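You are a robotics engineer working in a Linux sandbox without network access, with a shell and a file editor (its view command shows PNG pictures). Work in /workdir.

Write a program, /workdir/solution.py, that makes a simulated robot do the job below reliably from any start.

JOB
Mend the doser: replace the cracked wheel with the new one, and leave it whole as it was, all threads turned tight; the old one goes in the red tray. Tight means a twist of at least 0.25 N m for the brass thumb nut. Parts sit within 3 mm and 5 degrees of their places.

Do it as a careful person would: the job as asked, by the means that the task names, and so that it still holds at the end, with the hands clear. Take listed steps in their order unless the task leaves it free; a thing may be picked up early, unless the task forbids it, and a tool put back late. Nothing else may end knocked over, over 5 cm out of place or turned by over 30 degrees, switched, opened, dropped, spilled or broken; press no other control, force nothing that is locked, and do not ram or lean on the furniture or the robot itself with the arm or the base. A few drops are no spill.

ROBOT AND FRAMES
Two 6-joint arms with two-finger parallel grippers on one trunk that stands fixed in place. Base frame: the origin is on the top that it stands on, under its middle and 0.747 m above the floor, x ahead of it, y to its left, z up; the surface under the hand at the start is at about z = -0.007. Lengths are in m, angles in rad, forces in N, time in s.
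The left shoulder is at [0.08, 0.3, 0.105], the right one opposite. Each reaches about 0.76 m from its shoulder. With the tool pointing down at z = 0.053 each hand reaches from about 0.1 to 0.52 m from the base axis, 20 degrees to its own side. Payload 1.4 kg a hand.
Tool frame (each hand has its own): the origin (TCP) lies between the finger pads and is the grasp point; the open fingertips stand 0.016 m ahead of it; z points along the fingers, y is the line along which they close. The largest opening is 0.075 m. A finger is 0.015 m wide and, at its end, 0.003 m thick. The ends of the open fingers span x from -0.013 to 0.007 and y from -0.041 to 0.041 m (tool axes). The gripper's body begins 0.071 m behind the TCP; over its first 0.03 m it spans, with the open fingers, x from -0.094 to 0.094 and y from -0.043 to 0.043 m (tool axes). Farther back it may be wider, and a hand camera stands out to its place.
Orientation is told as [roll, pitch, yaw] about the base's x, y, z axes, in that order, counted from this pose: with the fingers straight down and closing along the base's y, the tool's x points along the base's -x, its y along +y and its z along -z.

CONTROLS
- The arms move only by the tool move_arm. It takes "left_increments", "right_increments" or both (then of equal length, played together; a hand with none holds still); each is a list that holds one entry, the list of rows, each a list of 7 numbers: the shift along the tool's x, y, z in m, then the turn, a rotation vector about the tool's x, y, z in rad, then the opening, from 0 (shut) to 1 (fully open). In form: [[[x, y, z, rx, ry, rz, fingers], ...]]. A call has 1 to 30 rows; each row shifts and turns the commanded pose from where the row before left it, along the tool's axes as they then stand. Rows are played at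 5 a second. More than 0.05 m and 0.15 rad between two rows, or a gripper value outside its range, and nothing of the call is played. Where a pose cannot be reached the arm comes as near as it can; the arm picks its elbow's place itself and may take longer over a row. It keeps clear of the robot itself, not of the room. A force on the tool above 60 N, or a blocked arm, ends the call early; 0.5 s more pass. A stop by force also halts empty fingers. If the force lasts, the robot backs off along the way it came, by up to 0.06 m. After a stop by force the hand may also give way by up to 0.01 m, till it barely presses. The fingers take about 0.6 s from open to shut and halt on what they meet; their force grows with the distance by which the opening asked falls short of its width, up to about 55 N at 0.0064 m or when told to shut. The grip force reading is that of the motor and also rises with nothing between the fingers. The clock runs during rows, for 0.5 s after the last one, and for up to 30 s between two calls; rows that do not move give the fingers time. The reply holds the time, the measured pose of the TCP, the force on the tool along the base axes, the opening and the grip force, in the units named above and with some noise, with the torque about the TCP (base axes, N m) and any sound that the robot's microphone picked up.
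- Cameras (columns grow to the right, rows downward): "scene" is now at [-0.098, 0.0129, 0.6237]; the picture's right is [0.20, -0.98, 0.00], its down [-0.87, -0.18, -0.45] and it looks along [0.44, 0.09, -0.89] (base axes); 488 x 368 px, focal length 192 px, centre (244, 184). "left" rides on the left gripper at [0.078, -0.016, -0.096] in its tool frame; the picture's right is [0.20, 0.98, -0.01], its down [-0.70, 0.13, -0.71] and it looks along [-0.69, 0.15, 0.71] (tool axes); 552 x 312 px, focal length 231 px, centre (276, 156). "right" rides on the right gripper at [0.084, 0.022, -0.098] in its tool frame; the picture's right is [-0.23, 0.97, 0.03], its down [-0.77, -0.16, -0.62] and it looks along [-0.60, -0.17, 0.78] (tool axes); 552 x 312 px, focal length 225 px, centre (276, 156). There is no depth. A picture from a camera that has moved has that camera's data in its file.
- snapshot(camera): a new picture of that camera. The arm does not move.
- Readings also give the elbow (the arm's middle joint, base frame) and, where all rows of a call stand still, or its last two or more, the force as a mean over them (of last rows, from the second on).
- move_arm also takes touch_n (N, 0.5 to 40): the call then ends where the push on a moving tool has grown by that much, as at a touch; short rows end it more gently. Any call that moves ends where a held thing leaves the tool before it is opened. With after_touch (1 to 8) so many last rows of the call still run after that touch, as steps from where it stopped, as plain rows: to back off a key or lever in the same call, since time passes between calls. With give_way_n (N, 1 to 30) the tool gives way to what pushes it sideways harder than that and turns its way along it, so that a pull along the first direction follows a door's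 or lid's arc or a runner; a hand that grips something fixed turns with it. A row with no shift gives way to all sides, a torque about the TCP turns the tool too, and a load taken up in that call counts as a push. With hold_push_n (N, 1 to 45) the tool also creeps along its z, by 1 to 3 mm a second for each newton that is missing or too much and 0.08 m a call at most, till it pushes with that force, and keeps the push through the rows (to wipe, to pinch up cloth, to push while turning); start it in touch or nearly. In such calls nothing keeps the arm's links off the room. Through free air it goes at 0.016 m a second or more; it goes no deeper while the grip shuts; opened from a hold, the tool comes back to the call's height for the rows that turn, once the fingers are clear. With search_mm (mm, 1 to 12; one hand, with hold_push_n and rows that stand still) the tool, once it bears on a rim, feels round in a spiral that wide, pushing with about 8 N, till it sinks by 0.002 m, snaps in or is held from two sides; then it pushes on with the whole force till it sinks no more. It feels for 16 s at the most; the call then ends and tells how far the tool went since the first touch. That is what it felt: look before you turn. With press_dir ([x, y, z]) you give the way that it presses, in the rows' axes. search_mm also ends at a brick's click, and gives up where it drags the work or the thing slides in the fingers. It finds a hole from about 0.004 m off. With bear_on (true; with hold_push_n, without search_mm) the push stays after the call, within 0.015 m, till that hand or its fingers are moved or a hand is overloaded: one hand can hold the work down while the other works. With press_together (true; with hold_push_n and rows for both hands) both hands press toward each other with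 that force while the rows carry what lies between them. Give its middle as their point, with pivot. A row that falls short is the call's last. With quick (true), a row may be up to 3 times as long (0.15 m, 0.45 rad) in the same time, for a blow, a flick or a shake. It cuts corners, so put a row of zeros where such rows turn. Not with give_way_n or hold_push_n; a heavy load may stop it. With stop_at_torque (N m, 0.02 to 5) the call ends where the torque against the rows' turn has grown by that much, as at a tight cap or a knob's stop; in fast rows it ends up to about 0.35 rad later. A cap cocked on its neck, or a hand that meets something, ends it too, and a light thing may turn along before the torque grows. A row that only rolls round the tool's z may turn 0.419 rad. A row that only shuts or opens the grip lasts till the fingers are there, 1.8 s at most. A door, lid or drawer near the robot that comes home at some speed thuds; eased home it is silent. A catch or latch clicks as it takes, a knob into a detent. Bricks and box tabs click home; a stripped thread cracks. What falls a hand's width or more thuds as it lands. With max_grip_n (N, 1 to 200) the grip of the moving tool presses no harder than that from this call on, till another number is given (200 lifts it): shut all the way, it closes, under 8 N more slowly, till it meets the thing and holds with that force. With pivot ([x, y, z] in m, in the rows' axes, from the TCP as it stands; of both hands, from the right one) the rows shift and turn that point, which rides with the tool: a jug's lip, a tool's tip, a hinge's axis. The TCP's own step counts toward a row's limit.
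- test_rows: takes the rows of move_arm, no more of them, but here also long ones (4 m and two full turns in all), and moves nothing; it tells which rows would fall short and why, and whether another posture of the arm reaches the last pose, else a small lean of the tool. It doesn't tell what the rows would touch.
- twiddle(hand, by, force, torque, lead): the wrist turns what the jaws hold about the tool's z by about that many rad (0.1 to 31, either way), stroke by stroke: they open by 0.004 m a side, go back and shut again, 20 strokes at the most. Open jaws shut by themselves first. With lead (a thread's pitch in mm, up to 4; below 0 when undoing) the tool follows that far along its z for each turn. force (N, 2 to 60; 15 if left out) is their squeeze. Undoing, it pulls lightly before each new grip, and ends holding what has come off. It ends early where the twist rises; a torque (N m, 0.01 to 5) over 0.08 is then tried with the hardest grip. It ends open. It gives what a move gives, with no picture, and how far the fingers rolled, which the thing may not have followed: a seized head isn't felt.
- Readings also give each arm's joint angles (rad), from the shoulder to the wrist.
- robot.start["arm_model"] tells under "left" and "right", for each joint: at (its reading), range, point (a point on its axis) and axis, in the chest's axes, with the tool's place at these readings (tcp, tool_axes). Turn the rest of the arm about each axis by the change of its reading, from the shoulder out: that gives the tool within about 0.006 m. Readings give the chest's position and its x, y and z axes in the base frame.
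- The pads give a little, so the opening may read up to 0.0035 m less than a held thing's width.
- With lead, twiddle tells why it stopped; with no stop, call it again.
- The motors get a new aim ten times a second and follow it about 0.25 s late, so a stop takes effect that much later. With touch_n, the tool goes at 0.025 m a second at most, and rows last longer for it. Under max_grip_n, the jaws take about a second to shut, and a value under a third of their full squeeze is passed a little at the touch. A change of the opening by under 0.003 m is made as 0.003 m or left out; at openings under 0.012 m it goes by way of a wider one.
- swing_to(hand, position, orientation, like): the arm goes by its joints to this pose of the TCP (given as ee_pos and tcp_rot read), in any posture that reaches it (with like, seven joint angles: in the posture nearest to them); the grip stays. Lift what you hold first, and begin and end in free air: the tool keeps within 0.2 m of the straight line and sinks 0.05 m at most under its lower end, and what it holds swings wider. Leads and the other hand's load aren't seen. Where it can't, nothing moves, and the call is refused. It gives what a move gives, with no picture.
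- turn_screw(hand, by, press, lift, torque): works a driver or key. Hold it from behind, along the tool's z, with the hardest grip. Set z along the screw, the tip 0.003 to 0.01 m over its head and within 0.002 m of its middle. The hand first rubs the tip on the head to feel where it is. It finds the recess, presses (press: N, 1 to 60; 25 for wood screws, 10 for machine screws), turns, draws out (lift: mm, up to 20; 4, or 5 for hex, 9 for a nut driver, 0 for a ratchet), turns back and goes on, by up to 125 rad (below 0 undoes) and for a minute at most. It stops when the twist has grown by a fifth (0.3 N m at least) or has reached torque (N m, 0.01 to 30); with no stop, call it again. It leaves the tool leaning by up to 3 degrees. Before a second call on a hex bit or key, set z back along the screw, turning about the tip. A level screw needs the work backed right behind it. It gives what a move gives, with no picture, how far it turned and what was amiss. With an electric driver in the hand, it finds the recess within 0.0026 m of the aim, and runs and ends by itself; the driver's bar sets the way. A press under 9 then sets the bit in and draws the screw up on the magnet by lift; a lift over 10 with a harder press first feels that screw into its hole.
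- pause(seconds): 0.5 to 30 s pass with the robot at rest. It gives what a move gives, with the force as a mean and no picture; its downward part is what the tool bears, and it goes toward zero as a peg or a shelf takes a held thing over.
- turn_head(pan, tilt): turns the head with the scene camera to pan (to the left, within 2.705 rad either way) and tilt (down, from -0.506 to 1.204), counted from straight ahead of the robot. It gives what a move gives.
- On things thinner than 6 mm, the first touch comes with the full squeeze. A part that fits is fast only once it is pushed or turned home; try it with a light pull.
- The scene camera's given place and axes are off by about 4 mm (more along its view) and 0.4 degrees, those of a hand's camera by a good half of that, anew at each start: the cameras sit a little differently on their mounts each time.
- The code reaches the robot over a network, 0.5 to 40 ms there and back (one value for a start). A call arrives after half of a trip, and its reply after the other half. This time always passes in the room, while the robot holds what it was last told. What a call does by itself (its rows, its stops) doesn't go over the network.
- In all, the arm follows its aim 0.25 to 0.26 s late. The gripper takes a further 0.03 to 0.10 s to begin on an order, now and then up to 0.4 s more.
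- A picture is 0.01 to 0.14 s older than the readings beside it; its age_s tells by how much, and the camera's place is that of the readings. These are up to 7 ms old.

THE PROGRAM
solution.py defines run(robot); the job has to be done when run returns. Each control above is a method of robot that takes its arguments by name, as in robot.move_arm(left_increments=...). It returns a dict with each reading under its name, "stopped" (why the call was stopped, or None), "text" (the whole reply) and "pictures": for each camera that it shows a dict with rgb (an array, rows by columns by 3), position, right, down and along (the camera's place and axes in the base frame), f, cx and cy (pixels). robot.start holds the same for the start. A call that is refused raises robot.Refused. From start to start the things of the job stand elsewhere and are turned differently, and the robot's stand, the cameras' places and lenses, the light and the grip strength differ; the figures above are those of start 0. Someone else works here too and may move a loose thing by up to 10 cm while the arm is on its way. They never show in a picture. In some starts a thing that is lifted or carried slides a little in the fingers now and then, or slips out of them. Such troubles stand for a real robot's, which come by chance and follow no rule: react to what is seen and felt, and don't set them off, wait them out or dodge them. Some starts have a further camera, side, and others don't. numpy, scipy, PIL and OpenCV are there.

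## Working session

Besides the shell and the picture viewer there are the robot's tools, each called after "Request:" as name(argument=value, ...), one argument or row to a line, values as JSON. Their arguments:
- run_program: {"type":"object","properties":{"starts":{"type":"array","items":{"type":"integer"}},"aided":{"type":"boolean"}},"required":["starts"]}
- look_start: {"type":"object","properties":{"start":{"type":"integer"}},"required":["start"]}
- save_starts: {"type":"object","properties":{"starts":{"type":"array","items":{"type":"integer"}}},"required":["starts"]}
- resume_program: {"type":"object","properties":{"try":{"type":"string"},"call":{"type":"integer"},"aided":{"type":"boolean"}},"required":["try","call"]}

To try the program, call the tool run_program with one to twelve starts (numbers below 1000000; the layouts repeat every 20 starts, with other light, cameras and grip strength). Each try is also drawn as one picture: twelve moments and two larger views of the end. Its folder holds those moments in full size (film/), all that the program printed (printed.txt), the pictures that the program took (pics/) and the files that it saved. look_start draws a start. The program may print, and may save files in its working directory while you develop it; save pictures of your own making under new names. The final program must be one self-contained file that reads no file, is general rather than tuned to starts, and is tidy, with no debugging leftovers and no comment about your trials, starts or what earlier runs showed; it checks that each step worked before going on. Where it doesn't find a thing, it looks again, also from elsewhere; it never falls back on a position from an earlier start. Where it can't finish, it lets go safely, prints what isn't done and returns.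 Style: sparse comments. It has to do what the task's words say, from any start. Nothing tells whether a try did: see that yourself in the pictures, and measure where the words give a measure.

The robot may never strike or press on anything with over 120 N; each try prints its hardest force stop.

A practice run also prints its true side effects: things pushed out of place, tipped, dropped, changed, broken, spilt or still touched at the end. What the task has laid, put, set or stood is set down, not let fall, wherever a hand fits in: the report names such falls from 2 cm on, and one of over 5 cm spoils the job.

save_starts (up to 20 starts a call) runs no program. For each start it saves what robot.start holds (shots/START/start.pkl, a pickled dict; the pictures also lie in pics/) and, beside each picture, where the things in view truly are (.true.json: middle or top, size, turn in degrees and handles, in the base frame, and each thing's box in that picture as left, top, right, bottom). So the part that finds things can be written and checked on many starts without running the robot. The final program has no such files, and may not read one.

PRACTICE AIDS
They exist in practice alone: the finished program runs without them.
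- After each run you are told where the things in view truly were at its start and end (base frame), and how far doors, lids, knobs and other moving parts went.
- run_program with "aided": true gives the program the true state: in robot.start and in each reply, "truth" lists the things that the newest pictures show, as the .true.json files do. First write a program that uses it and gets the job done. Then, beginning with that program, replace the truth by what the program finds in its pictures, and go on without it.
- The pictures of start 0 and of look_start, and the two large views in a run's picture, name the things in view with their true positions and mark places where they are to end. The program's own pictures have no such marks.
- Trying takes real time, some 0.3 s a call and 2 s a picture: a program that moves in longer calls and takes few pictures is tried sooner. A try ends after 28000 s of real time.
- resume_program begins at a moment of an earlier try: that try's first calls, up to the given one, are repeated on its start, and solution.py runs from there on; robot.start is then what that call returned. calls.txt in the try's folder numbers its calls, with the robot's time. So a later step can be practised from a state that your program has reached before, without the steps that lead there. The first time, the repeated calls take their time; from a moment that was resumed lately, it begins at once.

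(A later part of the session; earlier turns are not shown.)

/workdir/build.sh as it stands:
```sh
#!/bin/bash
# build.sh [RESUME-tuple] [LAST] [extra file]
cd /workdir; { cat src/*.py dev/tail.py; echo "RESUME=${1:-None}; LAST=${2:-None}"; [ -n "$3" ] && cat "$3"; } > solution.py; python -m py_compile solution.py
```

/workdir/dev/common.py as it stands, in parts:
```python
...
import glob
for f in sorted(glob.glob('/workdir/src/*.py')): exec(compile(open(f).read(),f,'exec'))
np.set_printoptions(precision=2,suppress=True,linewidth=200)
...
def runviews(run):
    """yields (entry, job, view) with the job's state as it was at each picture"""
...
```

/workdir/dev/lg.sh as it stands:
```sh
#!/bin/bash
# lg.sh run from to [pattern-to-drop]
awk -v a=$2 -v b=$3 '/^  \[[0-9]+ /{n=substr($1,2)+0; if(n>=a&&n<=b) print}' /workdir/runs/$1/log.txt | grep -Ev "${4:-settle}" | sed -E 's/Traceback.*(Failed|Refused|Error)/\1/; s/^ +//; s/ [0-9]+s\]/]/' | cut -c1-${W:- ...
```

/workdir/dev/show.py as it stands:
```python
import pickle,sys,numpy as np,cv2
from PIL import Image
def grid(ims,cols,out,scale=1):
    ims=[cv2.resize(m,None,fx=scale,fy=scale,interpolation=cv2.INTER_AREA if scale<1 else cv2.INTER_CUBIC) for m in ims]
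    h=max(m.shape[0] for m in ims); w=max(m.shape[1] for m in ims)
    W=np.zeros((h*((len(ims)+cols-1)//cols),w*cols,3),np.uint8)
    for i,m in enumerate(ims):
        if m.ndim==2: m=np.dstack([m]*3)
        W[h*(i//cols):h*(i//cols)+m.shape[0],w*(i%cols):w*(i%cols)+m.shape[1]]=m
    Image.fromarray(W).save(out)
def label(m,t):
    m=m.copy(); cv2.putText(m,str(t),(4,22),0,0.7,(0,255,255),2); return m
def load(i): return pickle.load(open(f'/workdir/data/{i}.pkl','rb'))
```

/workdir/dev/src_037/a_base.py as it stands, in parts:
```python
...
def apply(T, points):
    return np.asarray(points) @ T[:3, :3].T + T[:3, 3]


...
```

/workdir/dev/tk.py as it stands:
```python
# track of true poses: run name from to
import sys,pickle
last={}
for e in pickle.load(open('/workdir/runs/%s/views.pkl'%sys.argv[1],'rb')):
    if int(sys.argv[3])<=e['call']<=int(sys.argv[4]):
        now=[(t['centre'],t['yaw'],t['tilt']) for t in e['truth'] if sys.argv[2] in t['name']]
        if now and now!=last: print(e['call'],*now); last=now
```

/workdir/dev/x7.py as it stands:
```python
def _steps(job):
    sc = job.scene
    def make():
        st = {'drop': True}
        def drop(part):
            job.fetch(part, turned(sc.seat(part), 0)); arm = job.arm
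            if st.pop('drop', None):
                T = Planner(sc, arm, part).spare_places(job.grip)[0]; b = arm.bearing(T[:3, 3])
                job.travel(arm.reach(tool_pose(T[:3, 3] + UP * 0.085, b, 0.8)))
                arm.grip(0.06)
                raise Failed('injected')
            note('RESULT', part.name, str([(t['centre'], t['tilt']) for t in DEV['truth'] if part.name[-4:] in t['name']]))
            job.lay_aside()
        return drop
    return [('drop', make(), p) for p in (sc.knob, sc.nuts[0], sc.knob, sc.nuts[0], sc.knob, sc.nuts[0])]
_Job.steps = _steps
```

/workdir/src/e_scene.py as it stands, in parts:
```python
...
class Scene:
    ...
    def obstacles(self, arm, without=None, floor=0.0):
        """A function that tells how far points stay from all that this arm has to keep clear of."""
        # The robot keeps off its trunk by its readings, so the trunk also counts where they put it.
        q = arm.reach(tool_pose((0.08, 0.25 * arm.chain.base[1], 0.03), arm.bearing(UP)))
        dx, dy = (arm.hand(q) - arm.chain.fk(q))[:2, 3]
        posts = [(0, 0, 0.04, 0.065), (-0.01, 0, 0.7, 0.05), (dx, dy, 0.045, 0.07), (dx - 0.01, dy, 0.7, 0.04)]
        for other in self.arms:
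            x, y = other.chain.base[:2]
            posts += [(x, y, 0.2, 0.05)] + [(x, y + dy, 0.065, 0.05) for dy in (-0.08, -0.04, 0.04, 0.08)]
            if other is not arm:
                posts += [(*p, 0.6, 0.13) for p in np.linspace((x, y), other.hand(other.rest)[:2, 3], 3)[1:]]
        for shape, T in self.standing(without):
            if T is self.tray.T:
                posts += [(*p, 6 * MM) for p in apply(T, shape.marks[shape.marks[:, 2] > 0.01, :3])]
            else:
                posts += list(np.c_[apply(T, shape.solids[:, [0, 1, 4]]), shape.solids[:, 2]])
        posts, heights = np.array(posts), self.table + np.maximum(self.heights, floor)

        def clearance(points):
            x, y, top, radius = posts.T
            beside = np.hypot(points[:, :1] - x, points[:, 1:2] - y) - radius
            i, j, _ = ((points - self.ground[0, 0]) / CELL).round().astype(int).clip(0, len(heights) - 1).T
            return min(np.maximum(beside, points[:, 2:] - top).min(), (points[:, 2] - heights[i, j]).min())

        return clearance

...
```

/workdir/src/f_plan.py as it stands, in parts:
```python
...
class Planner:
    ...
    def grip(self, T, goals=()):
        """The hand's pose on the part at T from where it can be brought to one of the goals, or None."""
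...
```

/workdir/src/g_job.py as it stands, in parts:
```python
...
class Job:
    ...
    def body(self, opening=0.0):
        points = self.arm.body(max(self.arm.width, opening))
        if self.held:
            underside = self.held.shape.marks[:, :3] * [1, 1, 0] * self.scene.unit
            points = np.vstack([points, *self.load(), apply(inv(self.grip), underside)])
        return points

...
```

```bash
cd /workdir/dev && export OMP_NUM_THREADS=1 OPENBLAS_NUM_THREADS=1; sed -i "s#glob.glob('/workdir/src/\*.py')#glob.glob(__import__('os').environ.get('SRC','/workdir/src')+'/*.py')#" common.py; echo "if 'lean' not in globals(): lean=lambda H: np.pi-slant(H)" >> common.py;  (SRC=src_034 python t9.py /tmp/a2.png 0 1 2 3 4 5 6 7 8 9 > /tmp/a2.txt 2>&1 &  SRC=src_034 python t9.py /tmp/b2.png 10 11 12 13 14 15 16 17 18 19 > /tmp/b2.txt 2>&1; wait); cat /tmp/a2.txt /tmp/b2.txt | grep -E '^[0-9]' | cut -c1-330; diff src_034/f_plan.py ../src/f_plan.py | head -90
```

```text
0 12s kno r0.33 0.0 p0.5>r0.26 -0.2 | cov r0.37 0.5 p0.2>r0.28 0.1 | cra r0.33 -0.5 p0.0>r0.42 0.3 | new r0.32 0.2 p0.0>r0.33 -0.5 | cov r0.28 0.1 p0.2>r0.37 0.5 | kno r0.26 -0.2 p0.3>r0.33 0.0
1 16s cov r0.38 -0.3 p0.2>r0.29 0.0 | cra r0.35 0.6 p0.5>r0.54 0.3 | new r0.31 -0.1 p0.0>r0.35 0.5 | cov r0.29 0.0 p0.2>r0.38 -0.3
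2 13s kno r0.30 -0.5 p0.5>r0.27 -0.2 | cov r0.33 -1.1 p0.0>r0.32 -0.1 | cra r0.30 -0.6 p0.0>r0.45 -1.1 | new r0.13 0.8 p0.0>r0.30 -0.6 | cov r0.32 -0.1 p0.0>r0.33 -1.1
3 27s (to left thumb nut z0.14 c9 2s) | (to right thumb nut z0.16 c9 4s) | cov r0.19 0.7 p0.0>r0.41 -0.5 | cra r0.15 0.5 p0.0>r0.27 0.1 | (to new wheel z0.14 c17 2s) | (with new wheel z0.15 c-1 0s) | new r0.30 -0.3 p0.0>r0.15 0.5 | cov r0.41 -0.5 p0.0>r0.19 0.7
4 13s kno r0.28 -0.2 p0.5>r0.32 0.0 | cov r0.31 -0.9 p0.0>r0.25 -0.1 | cra r0.28 -0.4 p0.0>r0.43 -0.5 | (with new wheel z0.15 c2 1s) | new r0.21 0.3 p0.0>r0.28 -0.4 | cov r0.25 -0.1 p0.0>r0.31 -0.9 | kno r0.32 0.0 p0.5>r0.28 -0.2
5 20s cov r0.23 -1.0 p0.0>r0.20 0.3 | cra r0.25 -1.5 p0.3>r0.54 1.9 | new r0.34 0.2 p0.0>r0.25 -1.2 | cov r0.20 0.3 p0.0>r0.23 -1.0
6 12s kno r0.36 -0.4 p0.3>r0.27 -0.8 | cov r0.40 0.4 p0.3>r0.29 0.1 | cra r0.36 -0.4 p0.3>r0.49 0.1 | new r0.41 -1.0 p0.2>r0.36 -0.6 | cov r0.29 0.1 p0.3>r0.40 0.4 | kno r0.27 -0.8 p0.3>r0.36 -0.4
7 13s kno r0.28 -0.3 p0.3>r0.27 -0.1 | cov r0.32 -1.2 p0.0>r0.27 -0.1 | cra r0.28 -0.5 p0.0>r0.42 0.4 | new r0.23 0.7 p0.0>r0.28 -0.5 | cov r0.27 -0.1 p0.0>r0.32 -1.2 | kno r0.27 -0.1 p0.3>r0.28 -0.3
8 14s cov r0.35 -0.9 p0.0>r0.29 -0.1 | cra r0.32 -0.7 p0.0>r0.50 1.8 | new r0.35 -0.2 p0.0>r0.32 -0.5 | cov r0.29 -0.1 p0.0>r0.35 -0.9
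9 19s cov r0.37 -1.9 p0.0>r0.23 -0.2 | cra r0.34 0.4 p0.5>r0.55 0.5 | new r0.30 -0.4 p0.0>r0.34 0.6 | cov r0.23 -0.2 p0.0>r0.37 -1.9 | (with left thumb nut z0.13 c11 2s)
10 15s cov r0.37 0.3 p0.2>r0.31 0.1 | cra r0.33 0.4 p0.3>r0.50 0.1 | (with new wheel z0.15 c-5 0s) | new r0.14 0.7 p0.0>r0.33 0.3 | cov r0.31 0.1 p0.2>r0.37 0.3
11 14s cov r0.38 -0.2 p0.2>r0.31 0.1 | cra r0.34 0.7 p0.5>r0.52 0.1 | new r0.24 0.3 p0.2>r0.34 0.4 | cov r0.31 0.1 p0.2>r0.38 -0.2
12 13s kno r0.35 -0.5 p0.5>r0.28 -0.7 | cov r0.39 0.3 p0.2>r0.29 -0.1 | cra r0.35 1.9 p0.3>r0.51 1.8 | new r0.42 1.5 p0.2>r0.35 1.9 | cov r0.29 -0.1 p0.2>r0.39 0.3 | kno r0.28 -0.7 p0.5>r0.35 -0.5
13 13s kno r0.30 -0.3 p0.5>r0.22 -1.0 | cov r0.34 -0.0 p0.2>r0.31 0.1 | cra r0.30 -0.3 p0.3>r0.47 0.1 | new r0.35 0.0 p0.2>r0.30 -0.3 | cov r0.31 0.1 p0.2>r0.34 -0.0 | kno r0.22 -1.0 p0.5>r0.30 -0.3
14 13s kno r0.29 -0.2 p0.3>r0.24 0.3 | cov r0.34 0.3 p0.2>r0.31 -0.0 | cra r0.29 -0.5 p0.2>r0.41 0.0 | new r0.37 0.3 p0.0>r0.29 -0.4 | cov r0.31 -0.0 p0.2>r0.34 0.3 | kno r0.24 0.3 p0.3>r0.29 -0.2
15 12s kno r0.31 -0.1 p0.5>r0.25 0.5 | cov r0.35 -0.1 p0.2>r0.29 -0.1 | cra r0.31 -0.1 p0.2>r0.42 -0.1 | new r0.35 0.0 p0.0>r0.31 -0.4 | cov r0.29 -0.1 p0.2>r0.35 -0.1 | kno r0.25 0.5 p0.5>r0.31 -0.1
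16 14s kno r0.30 -0.3 p0.5>r0.29 0.2 | cov r0.34 -0.3 p0.2>r0.31 -0.0 | cra r0.30 -0.5 p0.0>r0.45 -1.3 | new r0.28 0.2 p0.0>r0.30 -0.5 | cov r0.31 -0.0 p0.2>r0.34 -0.3
17 18s cov r0.34 -0.2 p0.2>r0.31 -0.1 | cra r0.30 0.4 p0.5>r0.52 0.6 | (to new wheel z0.10 c19 2s) | new r0.34 0.3 p0.0>r0.30 0.3 | cov r0.31 -0.1 p0.2>r0.34 -0.2
18 14s cov r0.35 -1.9 p0.0>r0.30 -0.2 | cra r0.31 0.4 p0.3>r0.51 0.6 | new r0.26 0.3 p0.0>r0.31 0.3 | cov r0.30 -0.2 p0.0>r0.35 -1.9
19 15s kno r0.34 0.5 p0.3>r0.27 0.0 | cov r0.38 -0.3 p0.2>r0.29 -0.7 | cra r0.34 0.2 p0.5>r0.54 0.2 | new r0.31 0.1 p0.2>r0.34 -0.0 | cov r0.29 0.0 p0.2>r0.38 0.4 | kno r0.27 0.0 p0.3>r0.34 0.5
5c5
< ROOMY = 15 * MM
---
> ROOMY, LEANEST = 15 * MM, 0.8
27c27
<         low = arm.joints(hand)
---
>         low = arm.joints(hand) if lean(hand) < LEANEST else None
31,33c31,34
<         points = apply(hand, self.body)
<         points[:, 2] = np.maximum(points[:, 2], hand[2, 3] - 4 * MM)
<         room, room_above = self.clearance(points), self.clearance(points[self.body[:, 2] < -0.06])
---
>         points, table = apply(hand, self.body), self.scene.table
>         upper = points[self.body[:, 2] < -0.06]
>         room = self.clearance(np.maximum(points, [-1, -1, hand[2, 3] - 4 * MM]))
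>         room_above = self.clearance(np.maximum(upper, [-1, -1, table + 0.04]))
35c36
<         if np.less((room, room_above, margin), self.least).any():
---
>         if np.less((room, room_above, margin), self.least).any() or upper[:, 2].min() < table + 8 * MM:
45,46c46,47
<     def best_of(self, goals, grip):
<         costs = [self.cost(T, grip) for T in goals]
---
>     def best_of(self, goals, *grips):
>         costs = [max(self.cost(T, grip) for grip in grips) for T in goals]
48a50,62
>     def grips(self, T):
>         """The hand's poses on the part at T that are worth trying, those most in line with it first."""
>         part, unit, yaws = self.part, self.scene.unit, np.arange(24) * np.pi / 12
>         if is_upright(T):
>             pitches = (0, 0.15, -0.15, 0.3, -0.3, 0.45, 0.6, 0.75)
>             return [tool_pose(part.handle * unit, yaw, pitch) for pitch in pitches for yaw in yaws]
>         # A part that has tipped over is taken across its axis, the fingertips just over what it lies on.
>         foot, grips = [*apply(T, UP * 10 * unit)[:2], self.scene.bottom(part, T) + 2 * MM], []
>         for yaw, pitch in product(yaws + heading(T[:3, 2]), (0, 0.3, -0.3, 0.55, -0.55, 0.68, -0.68)):
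>             toe = FINGER_FACE[int(pitch < 0)]
>             grips.append(inv(T) @ tool_pose(foot, yaw, pitch) @ pose(-np.array(toe) * [MM, 0, MM]))
>         return sorted((grip for grip in grips if abs(grip[2, 1]) < 0.3), key=lean)
> 
52,61c66,73
<         for pitch in (0, 0.15, -0.15, 0.3, -0.3, 0.45, 0.6, 0.75):
<             leaning = abs(pitch) * (4 if self.part in self.scene.nuts else 2)
<             if leaning > best[0]:
<                 break
<             grips = [tool_pose(self.part.handle * self.scene.unit, yaw, pitch) for yaw in np.arange(24) * np.pi / 12]
<             costs = [leaning + self.cost(T, grip) for grip in grips]
<             for k in np.argsort(costs):
<                 if costs[k] < best[0]:
<                     cost = costs[k] + (self.best_of(goals, grips[k])[0] if goals else 0)
<                     best = (cost, grips[k]) if cost < best[0] else best
---
>         for grip in self.grips(T):
>             cost = lean(grip) * (4 if self.part in self.scene.nuts else 2) + 30 * max(lean(grip) - LEANEST, 0)
>             if cost < best[0]:
>                 cost += 5 * abs(grip[2, 1]) + self.cost(T, grip)
>             if cost < best[0] and goals:
>                 cost += self.best_of(goals, grip)[0]
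>             if cost < best[0]:
>                 best = cost, grip
64,65c76,77
<     def spare_places(self, grip):
<         """Poses on bare table, well apart from other things, the best first."""
---
>     def spare_places(self, *grips):
>         """Poses on bare table that suit all these grips, well apart from other things, the best first."""
78c90
<             cost, T = self.best_of(turned(pose([*scene.ground[cell][:2], scene.table]), 0), grip)
---
>             cost, T = self.best_of(turned(pose([*scene.ground[cell][:2], scene.table]), 0), *grips)
```

View /tmp/a.png

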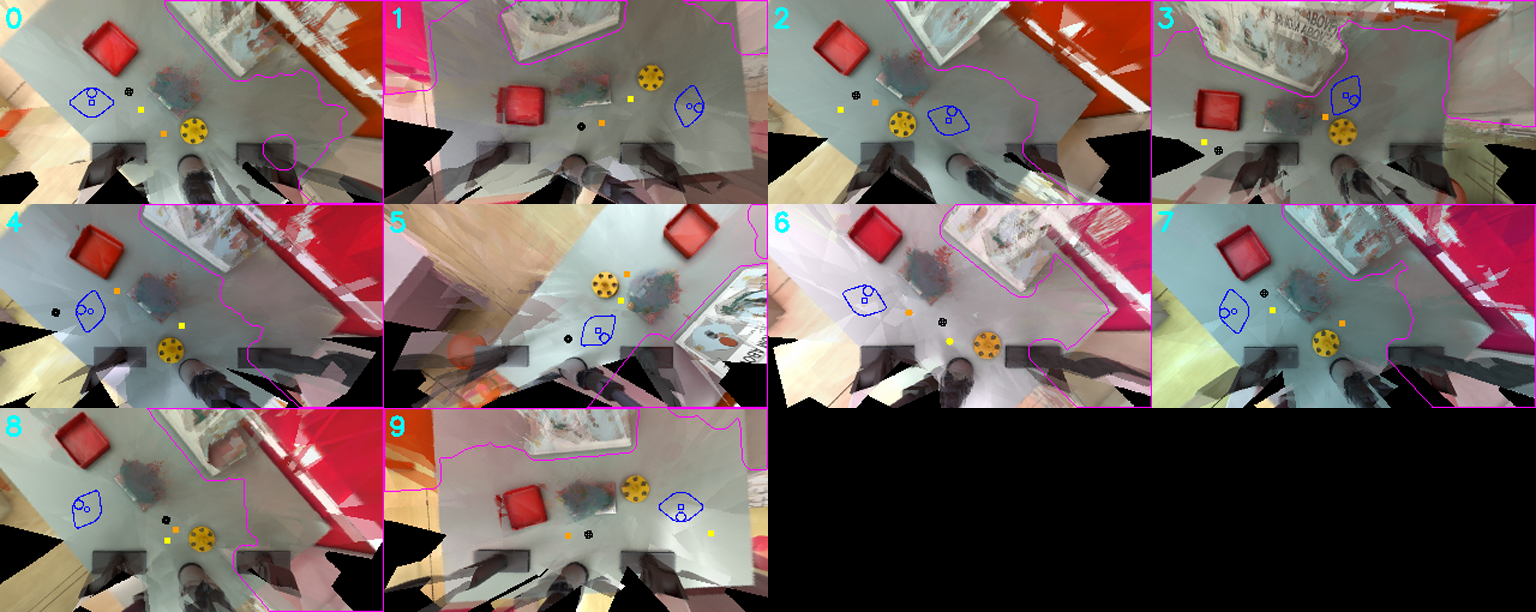

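```bash
cd /workdir/dev && export OMP_NUM_THREADS=1 OPENBLAS_NUM_THREADS=1; sed -i 's/(\*p, 0.6, 0.13)/(*p, 0.6, 0.11)/' ../src/e_scene.py; (python t9.py /tmp/a.png 1 9 5 > /tmp/a.txt 2>&1 &  python t9.py /tmp/b.png 12 18 6 > /tmp/b.txt 2>&1; wait); cat /tmp/a.txt /tmp/b.txt | grep -E '^[0-9]' | cut -c1-330; grep -n -B6 -A3 "would meet" ../runs/037_start302/log.txt | cut -c1-420 | head -40
```

```text
1 16s cov r0.38 -0.3 p0.2>r0.29 0.0 | cra r0.35 0.6 p0.5>r0.54 0.3 | new r0.31 -0.1 p0.0>r0.35 0.5 | cov r0.29 0.0 p0.2>r0.38 -0.3
9 20s cov r0.37 -1.9 p0.0>r0.23 -0.2 | cra r0.34 0.4 p0.5>r0.55 0.5 | new r0.30 -0.4 p0.0>r0.34 0.6 | cov r0.23 -0.2 p0.0>r0.37 -1.9 | (with left thumb nut z0.13 c11 3s)
5 24s cov r0.23 -1.0 p0.0>r0.20 0.3 | (with cracked wheel z0.16 c18 2s) | cra r0.25 -1.5 p0.3>r0.54 1.9 | new r0.34 0.2 p0.0>r0.25 -1.2 | (with cover z0.16 c10 2s) | cov r0.20 0.3 p0.0>r0.23 -1.0 | (with knob z0.15 c6 2s)
12 14s kno r0.35 -0.5 p0.5>r0.28 -0.7 | cov r0.39 0.3 p0.2>r0.29 -0.1 | cra r0.35 1.9 p0.3>r0.51 1.8 | new r0.42 1.5 p0.2>r0.35 1.9 | cov r0.29 -0.1 p0.2>r0.39 0.3 | kno r0.28 -0.7 p0.5>r0.35 -0.5
18 16s cov r0.35 -1.9 p0.0>r0.30 -0.2 | cra r0.31 0.4 p0.3>r0.51 0.6 | new r0.26 0.3 p0.0>r0.31 0.3 | cov r0.30 -0.2 p0.0>r0.35 -1.9
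6 13s kno r0.36 -0.4 p0.3>r0.27 -0.8 | cov r0.40 0.4 p0.3>r0.29 0.1 | cra r0.36 -0.4 p0.3>r0.49 0.1 | new r0.41 -1.0 p0.2>r0.36 -0.6 | cov r0.29 0.1 p0.3>r0.40 0.4 | kno r0.27 -0.8 p0.3>r0.36 -0.4
231-  [351 548s] spot red tray 0.88/99/1.5/t0
232-  [353 553s] spot new wheel 0.78/210/2.4/t0
233-  [355 557s] spot left thumb nut 
234-  [357 564s] spot left thumb nut 
235-  [359 570s] spot left thumb nut 0.73/90/1.8/t90
236-  [361 575s] spot knob 0.82/84/0.7/t0
237:  [362 578s] TEXT ['left hand out of reach, approached as far as the arm can: row 9 (row 9: the arm would meet the other arm; short by 0.004 m and 0.017 rad)']
238-  [362 578s] TROUBLE Traceback (most recent call last): File "solution.py", line 1660, in attempt return step(part) File "solution.py", line 1784, in drop job.fetch(part, turned(sc.seat(part), 0)); arm = job.arm ~~~~~~~~~^^^^^^^^^^^^^^^^^^^^^^^^^^^^^^^^ File "solution.py", line 1440, in fetch self.take(part, goals) ~~~~~~~~~^^^^^^^^^^^^^ File "solution.py", line 1435, in take self.pick_up(part, goals) ~~~~~~~~~~~
239-  [365 584s] spot red tray 0.88/99/1.8/t0
240-  [367 590s] spot new wheel 0.77/210/2.4/t0
241-  [369 593s] spot left thumb nut 0.63/90/1.2/t90 0.69/72/0.7/t42 0.58/64/0.8/t0
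242-  [371 598s] spot knob 0.82/84/0.4/t0
243:  [372 601s] TEXT ['left hand out of reach, approached as far as the arm can: row 9 (row 9: the arm would meet the other arm; short by 0.007 m and 0.035 rad)']
244-  [372 601s] TROUBLE Traceback (most recent call last): File "solution.py", line 1660, in attempt return step(part) File "solution.py", line 1784, in drop job.fetch(part, turned(sc.seat(part), 0)); arm = job.arm ~~~~~~~~~^^^^^^^^^^^^^^^^^^^^^^^^^^^^^^^^ File "solution.py", line 1440, in fetch self.take(part, goals) ~~~~~~~~~^^^^^^^^^^^^^ File "solution.py", line 1435, in take self.pick_up(part, goals) ~~~~~~~~~~~
245:  [373 602s] TEXT ['left hand out of reach, approached as far as the arm can: row 5 (row 5: the arm would meet the other arm; short by 0.006 m and 0.0 rad)']
246-  [375 607s] spot red tray 0.86/99/2.0/t0
247-  [377 612s] spot new wheel 0.78/210/2.4/t0
248-  [379 615s] spot left thumb nut 0.63/90/1.0/t90 0.64/74/0.5/t42 0.57/64/0.7/t0
249-  [381 620s] spot knob 0.83/84/0.7/t0
250:  [382 623s] TEXT ['left hand out of reach, approached as far as the arm can: row 9 (row 9: the arm would meet the other arm; short by 0.007 m and 0.035 rad)']
251-  [382 623s] TROUBLE Traceback (most recent call last): File "solution.py", line 1660, in attempt return step(part) File "solution.py", line 1784, in drop job.fetch(part, turned(sc.seat(part), 0)); arm = job.arm ~~~~~~~~~^^^^^^^^^^^^^^^^^^^^^^^^^^^^^^^^ File "solution.py", line 1440, in fetch self.take(part, goals) ~~~~~~~~~^^^^^^^^^^^^^ File "solution.py", line 1435, in take self.pick_up(part, goals) ~~~~~~~~~~~
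252-  [385 629s] spot red tray 0.87/99/2.0/t0
253-  [387 634s] spot new wheel 0.78/210/2.4/t0
254-  [389 638s] spot left thumb nut 0.60/90/1.1/t90 0.67/72/0.8/t42 0.57/64/0.7/t0
255-  [391 642s] spot knob 0.82/84/0.4/t0
256:  [392 645s] TEXT ['left hand out of reach, approached as far as the arm can: row 9 (row 9: the arm would meet the other arm; short by 0.006 m and 0.035 rad)']
257-  [392 645s] TROUBLE Traceback (most recent call last): File "solution.py", line 1660, in attempt return step(part) File "solution.py", line 1784, in drop job.fetch(part, turned(sc.seat(part), 0)); arm = job.arm ~~~~~~~~~^^^^^^^^^^^^^^^^^^^^^^^^^^^^^^^^ File "solution.py", line 1440, in fetch self.take(part, goals) ~~~~~~~~~^^^^^^^^^^^^^ File "solution.py", line 1435, in take self.pick_up(part, goals) ~~~~~~~~~~~
258-  [395 652s] spot red tray 0.85/99/1.6/t0
259-  [397 657s] spot new wheel 0.79/210/2.3/t0
260-  [399 660s] spot left thumb nut 0.60/90/1.2/t90 0.64/72/1.4/t42 0.55/64/0.6/t0
261-  [401 665s] spot knob 0.82/84/0.3/t0
262:  [402 668s] TEXT ['left hand out of reach, approached as far as the arm can: row 9 (row 9: the arm would meet the other arm; short by 0.005 m and 0.035 rad)']
263-  [402 668s] TROUBLE Traceback (most recent call last): File "solution.py", line 1660, in attempt return step(part) File "solution.py", line 1784, in drop job.fetch(part, turned(sc.seat(part), 0)); arm = job.arm ~~~~~~~~~^^^^^^^^^^^^^^^^^^^^^^^^^^^^^^^^ File "solution.py", line 1440, in fetch self.take(part, goals) ~~~~~~~~~^^^^^^^^^^^^^ File "solution.py", line 1435, in take self.pick_up(part, goals) ~~~~~~~~~~~
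264-  [405 674s] spot red tray 0.88/99/1.8/t0
265-  [407 679s] spot new wheel 0.79/210/1.5/t0
266-  [409 682s] spot left thumb nut 0.61/90/1.1/t90 0.66/74/0.7/t42 0.57/64/0.6/t0
267-  [411 687s] spot knob 0.82/84/0.4/t0
268:  [412 690s] TEXT ['left hand out of reach, approached as far as the arm can: row 9 (row 9: the arm would meet the other arm; short by 0.007 m and 0.035 rad)']
269-  [412 690s] TROUBLE Traceback (most recent call last): File "solution.py", line 1660, in attempt return step(part) File "solution.py", line 1784, in drop job.fetch(part, turned(sc.seat(part), 0)); arm = job.arm ~~~~~~~~~^^^^^^^^^^^^^^^^^^^^^^^^^^^^^^^^ File "solution.py", line 1440, in fetch self.take(part, goals) ~~~~~~~~~^^^^^^^^^^^^^ File "solution.py", line 1435, in take self.pick_up(part, goals) ~~~~~~~~~~~
```

```bash
cd /workdir && ./build.sh None None dev/x7.py && cat dev/rt.py
```

```text
# story of righting: run [from to]
import sys,pickle,re
run=sys.argv[1]; a,b=(int(sys.argv[2]),int(sys.argv[3])) if len(sys.argv)>2 else (0,9999)
V={e['call']:e['truth'] for e in pickle.load(open(f'/workdir/runs/{run}/views.pkl','rb'))}
out=[];name='';last=None
for l in open(f'/workdir/runs/{run}/log.txt'):
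    c=int(re.search(r'\[(\d+)',l)[1]); t=l.split('] ',1)[1].strip()
    if t.startswith('=== step'): name=t[-4:]
    if not a<=c<=b: continue
    tr=[x for x in V.get(c,[]) if name and name in x['name'] and x['centre'][2]<0.06]
    if tr and tr[0]['tilt']!=last and (last is None or abs(tr[0]['tilt']-last)>6): last=tr[0]['tilt']; out.append('<%d>'%last)
    if t.startswith('=== step'): out.append('\n[%d %s]'%(c,name)); last=None
    elif t.startswith(('spot','examine')) and name and name in t:
        m=re.findall(r'(\d\.\d\d)/\d+/[\d.]+/t(\d+)',t); out.append(t[0]+m[0][1]+'(%s)'%m[0][0][2:] if m else 's-')
    elif t.startswith('TROUBLE'): out.append('!%d '%c+t.split('Failed:')[-1].strip()[-26:]+'!')
    elif t.startswith('lay aside'): out.append('L'+t[10:].replace(' ','/'))
    elif t.startswith('closed') and (not out or out[-1]!='C'): out.append('C')
    elif t.startswith('RESULT'): out.append('RESULT')
print(run,' '.join(out))
```

Request:
run_program(
  starts=[300,301,302,303],
  aided=true,
)

```text
start 300: the program ran to its end; ended at 760 s after 439 calls; force stops 0; side effects: none; picture: runs/038_start300/film.png
truly, at the start (base frame, m): new wheel middle [0.154, -0.008, 0.009], turned 24.0 degrees; doser cover middle [0.304, 0.076, 0.088], turned -134.0 degrees; brass thumb nut middle [0.357, 0.131, 0.074], turned -134.0 degrees; brass thumb nut middle [0.25, 0.021, 0.074], turned -134.0 degrees; black doser knob middle [0.304, 0.076, 0.094], turned -134.0 degrees; cracked wheel middle [0.304, 0.076, 0.065], turned -134.0 degrees; red tray top [0.477, 0.322, -0.003], turned -132.0 degrees; red tray middle [0.477, 0.322, 0.006], turned -132.0 degrees; leaflet middle [0.599, -0.124, 0.13], turned -137.0 degrees
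truly, at the end (base frame, m): new wheel middle [0.154, -0.008, 0.009], turned 24.0 degrees; doser cover middle [0.304, 0.076, 0.088], turned -134.0 degrees; brass thumb nut middle [0.242, 0.207, 0.001], turned 59.0 degrees; brass thumb nut middle [0.25, 0.021, 0.074], turned -134.0 degrees; black doser knob middle [0.319, 0.253, 0.005], turned -88.0 degrees; cracked wheel middle [0.304, 0.076, 0.065], turned -134.0 degrees; red tray top [0.477, 0.322, -0.003], turned -132.0 degrees; red tray middle [0.477, 0.322, 0.006], turned -132.0 degrees; leaflet middle [0.599, -0.124, 0.13], turned -137.0 degrees
Trouble: injected.
Trouble: the left arm was stopped: out of reach.
Trouble: injected.
Trouble: the knob cannot be reached.
Trouble: the left arm was stopped: out of reach.
Trouble: injected.
Trouble: the left arm was stopped: out of reach.
The doser is mended.
calls 439 pics 110 clock 760.0 real 1204

start 301: the program ran to its end; ended at 815 s after 471 calls; force stops 0; side effects: none; picture: runs/038_start301/film.png
truly, at the start (base frame, m): new wheel middle [0.37, -0.314, 0.01], turned 57.0 degrees; doser cover middle [0.313, -0.056, 0.086], turned -84.0 degrees; brass thumb nut middle [0.304, 0.018, 0.072], turned -84.0 degrees; brass thumb nut middle [0.321, -0.13, 0.072], turned -84.0 degrees; black doser knob middle [0.313, -0.056, 0.092], turned -84.0 degrees; cracked wheel middle [0.313, -0.056, 0.064], turned -84.0 degrees; red tray top [0.255, 0.205, -0.002], turned -92.0 degrees; red tray middle [0.255, 0.205, 0.007], turned -92.0 degrees; leaflet middle [0.609, 0.066, 0.134], turned -69.0 degrees
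truly, at the end (base frame, m): new wheel middle [0.37, -0.314, 0.01], turned 57.0 degrees; doser cover middle [0.313, -0.056, 0.086], turned -84.0 degrees; brass thumb nut middle [0.285, -0.228, 0.002], turned 156.0 degrees; brass thumb nut middle [0.321, -0.13, 0.072], turned -84.0 degrees; black doser knob middle [0.17, -0.036, 0.006], turned 135.0 degrees; cracked wheel middle [0.313, -0.056, 0.064], turned -84.0 degrees; red tray top [0.255, 0.205, -0.002], turned -92.0 degrees; red tray middle [0.255, 0.205, 0.007], turned -92.0 degrees
Trouble: injected.
Trouble: injected.
Trouble: injected.
Trouble: injected.
Trouble: injected.
Trouble: injected.
The doser is mended.
calls 471 pics 116 clock 814.9 real 1294

start 302: the program ran to its end; ended at 972 s after 526 calls; force stops 0; side effects: none; picture: runs/038_start302/film.png
truly, at the start (base frame, m): new wheel middle [0.177, 0.238, 0.012], turned -133.0 degrees; doser cover middle [0.348, 0.234, 0.091], turned -129.0 degrees; brass thumb nut middle [0.396, 0.293, 0.076], turned -129.0 degrees; brass thumb nut middle [0.299, 0.175, 0.076], turned -129.0 degrees; black doser knob middle [0.347, 0.234, 0.097], turned -129.0 degrees; cracked wheel middle [0.347, 0.234, 0.068], turned -129.0 degrees; red tray top [0.482, 0.469, 0.0], turned -133.0 degrees; red tray middle [0.482, 0.469, 0.008], turned -133.0 degrees; leaflet middle [0.651, 0.121, 0.135], turned -146.0 degrees
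truly, at the end (base frame, m): new wheel middle [0.177, 0.238, 0.012], turned -133.0 degrees; doser cover middle [0.348, 0.234, 0.091], turned -129.0 degrees; brass thumb nut middle [0.172, 0.019, 0.004], turned -137.0 degrees; brass thumb nut middle [0.299, 0.175, 0.076], turned -129.0 degrees; black doser knob middle [0.227, 0.092, 0.008], turned 169.0 degrees; cracked wheel middle [0.347, 0.234, 0.068], turned -129.0 degrees; red tray top [0.482, 0.469, 0.0], turned -133.0 degrees; red tray middle [0.482, 0.469, 0.008], turned -133.0 degrees
Trouble: injected.
Trouble: injected.
Trouble: injected.
Trouble: injected.
Trouble: injected.
Trouble: injected.
The doser is mended.
calls 526 pics 138 clock 972.3 real 1517

start 303: the program ran to its end; ended at 806 s after 464 calls; force stops 0; side effects: none; picture: runs/038_start303/film.png
truly, at the start (base frame, m): new wheel middle [0.148, 0.011, 0.008], turned 130.0 degrees; doser cover middle [0.199, 0.229, 0.087], turned -97.0 degrees; cracked wheel middle [0.198, 0.229, 0.064], turned -97.0 degrees; red tray top [0.232, 0.502, -0.005], turned -96.0 degrees; leaflet middle [0.481, 0.301, 0.131], turned -111.0 degrees; red tray middle [0.232, 0.502, 0.003], turned -96.0 degrees; sealed noodle cup middle [0.471, -0.622, 0.301], turned -95.0 degrees
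truly, at the end (base frame, m): new wheel middle [0.148, 0.011, 0.008], turned 130.0 degrees; doser cover middle [0.199, 0.229, 0.087], turned -97.0 degrees; brass thumb nut middle [0.114, 0.626, -0.001], turned -125.0 degrees; black doser knob middle [0.059, 0.556, 0.003], turned 97.0 degrees; cracked wheel middle [0.198, 0.229, 0.064], turned -97.0 degrees; red tray top [0.232, 0.502, -0.005], turned -96.0 degrees; red tray middle [0.232, 0.502, 0.003], turned -96.0 degrees; leaflet middle [0.481, 0.301, 0.131], turned -111.0 degrees; sealed noodle cup middle [0.471, -0.622, 0.301], turned -95.0 degrees; sealed noodle cup middle [0.451, -0.788, 0.301], turned -95.0 degrees
Trouble: injected.
Trouble: injected.
Trouble: injected.
Trouble: injected.
Trouble: something lies under the left thumb nut.
Trouble: injected.
Trouble: injected.
The doser is mended.
calls 464 pics 113 clock 806.2 real 1247
```

```bash
cd /workdir/dev && for s in 300 301 302 303; do python rt.py 038_start$s; done; grep "out of reach" ../runs/038_start300/log.txt | grep TEXT | cut -c1-260; grep -h "examine" ../runs/038_start30*/log.txt | cut -c1-150 | sed 's#/0/0/#:#g' | head -50
```

```text
038_start300 
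[31 knob] C !40 injected! <180> s180(87) e180(86) C L0.7/2.5 <90> e90(38) C L0.7/0.9 <0> e0(33) C RESULT L0.8/0.5 
[115  nut] C !183  was stopped: out of reach! L0.8/0.0 <0> e0(34) C RESULT L0.8/0.0 
[226 knob] <0> C !235 injected! <90> s90(58) e90(28) !250 the knob cannot be reached! s90(70) e90(34) C L0.6/0.9 <0> e0(69) C RESULT L0.8/0.3 
[302  nut] <0> C !310  was stopped: out of reach! L0.8/0.0 e0(63) C RESULT L0.8/0.0 
[348 knob] <0> C !358 injected! s0(81) e0(78) C RESULT L0.8/0.3 
[389  nut] <0> C !398  was stopped: out of reach! L0.8/0.0 e0(77) C RESULT L0.8/0.0
038_start301 
[31 knob] C !43 injected! s180(66) e180(15) C <180> L0.7/2.5 <90> e90(25) C L0.7/0.9 <0> e0(69) C RESULT L0.8/0.4 
[119  nut] C !201 injected! <0> s0(73) e0(24) C RESULT L0.8/0.0 
[234 knob] <0> C !243 injected! s0(66) e0(73) C RESULT L0.8/0.0 
[276  nut] <0> C !288 injected! <41> s42(67) e42(42) C L0.6/0.7 <0> e0(73) C RESULT L0.8/0.0 
[341 knob] <0> C !352 injected! <180> s180(82) e180(34) C L0.7/2.5 <90> e90(90) C L0.7/0.9 <0> e0(94) C RESULT L0.8/0.0 
[427  nut] <0> C !436 injected! s- s0(88) e0(75) C RESULT L0.8/0.0
038_start302 
[31 knob] C !42 injected! <180> s180(86) e180(09) C L0.7/2.5 <90> e90(55) C L0.7/1.3 <0> e0(34) C RESULT L0.8/0.0 
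[116  nut] C !194 injected! s180(71) e180(12) s- s180(81) e180(12) C <180> L0.7/2.5 <90> e90(55) C L0.7/0.9 <0> e0(21) C RESULT L0.8/0.0 
[274 knob] <0> C !283 injected! s0(81) e0(17) C RESULT L0.8/0.0 
[317  nut] <0> C !327 injected! <180> s180(71) e180(40) C L0.7/2.5 <90> e90(68) C L0.6/0.9 <0> e0(24) C RESULT L0.8/0.0 
[401 knob] <0> C !410 injected! s0(84) e0(78) C RESULT L0.8/0.0 
[442  nut] <0> C !451 injected! s180(75) e180(26) C <179> L0.7/2.5 <90> e90(24) C L0.7/0.9 <0> e0(73) C RESULT L0.8/0.0
038_start303 
[31 knob] C !41 injected! <0> s0(81) e0(09) C RESULT L0.8/0.0 
[72  nut] C !162 injected! <90> s90(60) e90(31) C L0.7/1.6 <0> e1(88) C RESULT L0.8/0.0 
[216 knob] <0> C !225 injected! s0(79) e1(90) C RESULT L0.8/0.0 
[257  nut] <0> C !269 injected! <41> s42(73) e41(05) C L0.8/0.4 !298 s under the left thumb nut! L0.8/0.4 <0> e1(97) C RESULT L0.8/0.0 
[337 knob] <0> C !347 injected! s0(67) e0(94) C RESULT L0.8/0.0 
[378  nut] <0> C !386 injected! s180(70) e179(47) C <179> L0.7/2.5 <90> e90(89) C L0.6/0.9 <0> e1(56) C RESULT L0.8/0.0
  [183 320s] TEXT ["left hand out of reach, approached as far as the arm can: row 12 (row 12: the arm would meet the robot's body; short by 0.004 m and 0.0 rad)"]
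  [310 550s] TEXT ["left hand out of reach, approached as far as the arm can: row 13 (row 13: the arm would meet the robot's body; short by 0.022 m and 0.0 rad)"]
  [398 692s] TEXT ["left hand out of reach, approached as far as the arm can: row 12 (row 12: the arm would meet the robot's body; short by 0.027 m and 0.0 rad)"]
  [53 81s] examine knob 118.86:t180 118.66:t180 118.45:t180 80.22:t0 78.31:t0 72.56:t0
  [75 134s] examine knob 107.38:t90 106.88:t90 105.92:t90 26.53:t0 26.46:t0 24.01:t0
  [98 192s] examine knob 138.33:t0 138.28:t0 138.25:t0 87.40:t180 86.82:t180 86.72:t180
  [207 362s] examine left thumb nut 122.34:t0 121.22:t0 120.43:t0 42.78:t42 41.77:t90 40.51:t90
  [250 427s] examine knob 100.28:t90 96.71:t90 95.47:t90 32.84:t0 30.46:t0 29.62:t0
  [265 454s] examine knob 100.34:t90 99.75:t90 98.81:t90 33.01:t0 32.67:t0 31.94:t0
  [286 512s] examine knob 126.69:t0 126.68:t0 126.04:t0 78.06:t180 77.32:t180 75.97:t180
  [333 591s] examine left thumb nut 117.63:t0 117.15:t0 116.61:t0 39.50:t90 38.13:t90 33.26:t42
  [373 652s] examine knob 119.78:t0 119.49:t0 118.05:t0 73.85:t180 73.81:t180 73.52:t180
  [421 732s] examine left thumb nut 116.77:t0 116.74:t0 116.48:t0 43.57:t90 37.34:t42 36.95:t90
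  [56 86s] examine knob 106.15:t180 105.58:t180 105.47:t180 77.46:t0 77.11:t0 76.95:t0
  [80 143s] examine knob 82.25:t90 76.42:t90 73.93:t90 0.70:t0 -1.13:t0 -2.47:t0
  [103 197s] examine knob 115.69:t0 115.03:t0 115.03:t0 66.63:t180 65.69:t180 58.88:t180
  [216 364s] examine left thumb nut 100.24:t0 99.91:t0 98.84:t0 35.44:t42 30.69:t42 29.54:t180
  [258 434s] examine knob 112.73:t0 112.53:t0 112.49:t0 67.35:t180 65.48:t180 64.70:t180
  [303 499s] examine left thumb nut 113.42:t42 113.21:t42 108.10:t42 36.88:t0 35.59:t0 34.70:t0
  [324 553s] examine left thumb nut 107.73:t0 106.97:t0 104.50:t0 42.56:t180 37.74:t180 36.03:t180
  [366 614s] examine knob 109.34:t180 108.57:t180 108.22:t180 86.48:t0 85.87:t0 84.61:t0
  [389 668s] examine knob 80.90:t90 78.12:t90 73.56:t90 3.17:t0 -0.78:t0 -2.47:t0
  [410 718s] examine knob 113.94:t0 113.76:t0 113.28:t0 66.33:t180 64.88:t180 64.39:t180
  [453 783s] examine left thumb nut 101.75:t0 100.88:t0 100.55:t0 34.21:t42 31.81:t42 29.01:t42
  [55 84s] examine knob 111.09:t180 110.21:t180 110.09:t180 76.60:t0 76.21:t0 70.61:t0
  [75 131s] examine knob 101.55:t90 101.15:t90 97.92:t90 13.54:t180 13.10:t180 12.36:t180
  [98 173s] examine knob 133.34:t0 133.17:t0 133.15:t0 82.54:t180 80.45:t180 79.41:t180
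  [207 338s] examine left thumb nut 108.12:t180 107.73:t180 107.12:t180 70.03:t0 69.63:t0 65.29:t0
  [216 359s] examine left thumb nut 109.12:t180 108.34:t180 108.11:t180 75.55:t0 75.24:t0 74.36:t0
  [238 411s] examine left thumb nut 104.55:t90 102.26:t90 102.17:t90 60.71:t180 59.29:t180 52.84:t180
  [258 464s] examine left thumb nut 119.21:t0 119.16:t0 118.61:t0 48.02:t180 46.19:t180 42.84:t180
  [298 531s] examine knob 136.17:t0 135.77:t0 135.60:t0 84.77:t180 84.24:t180 83.56:t180
  [342 600s] examine left thumb nut 110.40:t180 109.57:t180 109.43:t180 80.64:t0 80.46:t0 77.52:t0
  [366 656s] examine left thumb nut 106.68:t90 106.24:t90 91.40:t90 53.15:t42 52.81:t180 49.86:t180
  [385 704s] examine left thumb nut 125.24:t0 124.89:t0 123.73:t0 58.60:t42 58.32:t42 56.42:t180
  [425 766s] examine knob 135.78:t0 135.65:t0 135.40:t0 84.10:t180 83.10:t180 82.09:t180
  [466 836s] examine left thumb nut 109.26:t180 109.20:t180 108.84:t180 87.83:t0 87.10:t0 86.32:t0
  [488 892s] examine left thumb nut 112.24:t90 110.67:t90 109.58:t90 53.49:t180 53.40:t180 51.13:t180
  [508 944s] examine left thumb nut 121.73:t0 121.45:t0 121.27:t0 51.27:t180 48.28:t180 42.42:t180
  [54 92s] examine knob 119.09:t0 118.59:t0 118.33:t1 83.33:t180 83.25:t180 83.10:t180
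  [177 276s] examine left thumb nut 94.31:t90 94.15:t90 93.61:t90 51.75:t180 50.30:t180 50.27:t180
  [199 317s] examine left thumb nut 107.88:t1 107.60:t1 106.36:t0 47.85:t179 47.23:t179 40.91:t179
  [240 384s] examine knob 118.90:t1 118.50:t1 118.10:t0 78.22:t180 77.75:t180 77.44:t180
  [284 456s] examine left thumb nut 116.05:t41 114.96:t41 114.70:t41 35.87:t0 35.28:t0 34.43:t1
  [319 533s] examine left thumb nut 111.97:t1 111.52:t1 109.44:t0 51.18:t179 50.82:t179 44.89:t179
  [362 603s] examine knob 117.94:t0 117.49:t1 116.95:t0 76.45:t180 76.13:t180 75.92:t180
  [401 668s] examine left thumb nut 119.47:t179 119.04:t179 118.05:t179 94.33:t0 94.24:t0 94.23:t0
  [426 721s] examine left thumb nut 83.89:t90 81.99:t90 50.99:t90 38.50:t180 37.90:t42 37.38:t1
  [447 777s] examine left thumb nut 108.56:t1 108.23:t1 105.75:t0 48.81:t179 48.52:t179 41.10:t179
```

```bash
cd /workdir/dev && ./lg.sh 038_start303 284 312 | cut -c1-220; python tk.py 038_start303 nut 284 312 | cut -c1-200 | tail -8; python tk.py 038_start300 knob 245 270 | cut -c1-200 | tail -4
```

```text
[284] examine left thumb nut 116.05/0/0/t41 114.96/0/0/t41 114.70/0/0/t41 35.87/0/0/t0 35.28/0/0/t0 34.43/0/0/t1
[286] lying 0.79/71/0.7 [ 0.5 -1.2 1.4 4.1 0.2 0.5]
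[290] closed 24.1 [ 0.2 0. 0.8 2.3 -1.1 -2.9]
[292] cost 0.5
[292] lay aside 0.8 0.4
[295] lower [-0.4 -1.5 26.3 -1.6 -0.5 2.3] F[-0.8 0.7 2.6] T[-2. 3. -3.] w24.1
[296] lower [-0.2 -0.6 18.4 -0.6 -0.4 2.4] F[-2. 3.6 3.3] T[ 4. -2. -5.] w24.1
[297] lower [-0.4 -1. 18.1 -2.1 -0.6 2. ] F[-0.6 -3.9 5.6] T[-10. 0. 15.] w24.1
[298] lower [-0.5 -0.8 17.8 -1.6 -0.5 2.3] F[-2.7 1.4 9.2] T[-9. 6. 2.] w24.1
[298] TROUBLE Failed: something lies under the left thumb nut
[301] spot red tray 0.87/95/2.1/t0
[303] spot new wheel 0.79/212/1.7/t0
[305] spot knob 0.81/84/0.4/t0
[305] cost 0.5
[305] lay aside 0.8 0.4
[308] lower [ 0.5 -1.5 24.5 -9.1 -3. -2.4] F[-0.6 -3.2 0.2] T[ 0. -4. 2.] w24.1
[309] lower [ 0.2 -3. 16.8 -8.6 -1.9 3. ] F[-0.8 -1. 3.5] T[ -3. -11. -3.] w24.1
[310] lower [-0.7 -2.9 16.3 -9.4 4.2 -3.4] F[ 0.6 -0.9 8.8] T[-31. -3. 1.] w24.1
[311] lower [-0.8 -3. 15.9 -8.8 4.3 -2.8] F[ 1.3 -0.3 13.7] T[-54. -6. -2.] w24.1
[311] down [-0.8 -3. 9.9 -8.8 4.3 -2.8]
284 ([0.102, 0.663, 0.001], -180.0, 41)
292 ([0.102, 0.664, 0.012], -173.0, 40)
294 ([0.116, 0.626, 0.027], 70.0, 10)
301 ([0.211, 0.672, 0.133], 44.0, 23)
303 ([0.299, -0.019, 0.133], -77.0, 22)
305 ([0.13, 0.491, 0.135], 130.0, 23)
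307 ([0.072, 0.643, 0.028], -109.0, 9)
246 ([0.428, 0.223, 0.009], 77.0, 90)
```

```bash
cd /workdir/dev && export OMP_NUM_THREADS=1 OPENBLAS_NUM_THREADS=1; for s in 300 301 302 303; do grep -E "\] (down|lay aside)" ../runs/038_start$s/log.txt | sed 's/.*\] down \[ *[-0-9.]* *[-0-9.]* *\([-0-9.]*\).*/:\1 /; s/.*lay aside //' | tr -d '\n'; echo; done; cat > t22.py <<'EOF'
from common import *
ims=[]
for e,job,v in runviews('038_start303'):
    if e['call'] in (286,292,294,307):
        ims.append(cv2.resize(v.rgb,None,fx=1.3,fy=1.3))
        if job.held: 
            print(e['call'],job.grip.round(3)); b=apply(job.grip,job.arm.body(0.024)); k=b[:,2].argmin(); print('lowest',b[k]*1e3, job.arm.body(0.024)[k]*1e3)
grid(ims,2,'/tmp/a.png',1)
EOF
python t22.py
```

```text
0.7 2.5:2.4 0.7 0.9:0.1 0.8 0.5:-0.8 0.8 0.0:-0.6 0.8 0.0:0.8 0.6 0.9:3.8 0.8 0.3:-1. 0.8 0.0:0.6 0.8 0.0:-0.2 0.8 0.3:-0.7 0.8 0.0:-0.3 0.8 0.0:-0.3 
0.7 2.5:-0.5 0.7 0.9:0.6 0.8 0.4:-2.5 0.8 0.0:-0.1 0.8 0.0:-2. 0.6 0.7:3.7 0.8 0.0:0.1 0.7 2.5:-0.3 0.7 0.9:-0.7 0.8 0.0:-2.1 0.8 0.0:-0.3 
0.7 2.5:0.6 0.7 1.3:-1. 0.8 0.0:-1.5 0.7 2.5:-0.5 0.7 0.9:0.5 0.8 0.0:-1.1 0.8 0.0:-1.4 0.7 2.5:0.4 0.6 0.9:0. 0.8 0.0:0.1 0.8 0.0:-1.5 0.7 2.5:-1.7 0.7 0.9:0.9 0.8 0.0:-0.9 
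0.8 0.0:1.7 0.7 1.6:4. 0.8 0.0:3.1 0.8 0.0:1.8 0.8 0.40.8 0.4:9.9 0.8 0.0:3.6 0.8 0.0:1.5 0.7 2.5:1.4 0.6 0.9:4. 0.8 0.0:3.3 
292 [[-0.89 -0.19  0.41 -0.  ]
 [-0.25  0.97 -0.08 -0.  ]
 [-0.39 -0.17 -0.91  0.01]
 [ 0.    0.    0.    1.  ]]
lowest [-6.77  9.2  -7.56] [ 6.9 14.7 16.1]
294 [[-0.89 -0.19  0.41 -0.  ]
 [-0.25  0.97 -0.08 -0.  ]
 [-0.39 -0.17 -0.91  0.01]
 [ 0.    0.    0.    1.  ]]
lowest [-6.77  9.2  -7.56] [ 6.9 14.7 16.1]
307 [[-0.89 -0.19  0.41 -0.  ]
 [-0.25  0.97 -0.08 -0.  ]
 [-0.39 -0.17 -0.91  0.01]
 [ 0.    0.    0.    1.  ]]
lowest [-6.77  9.2  -7.56] [ 6.9 14.7 16.1]
```

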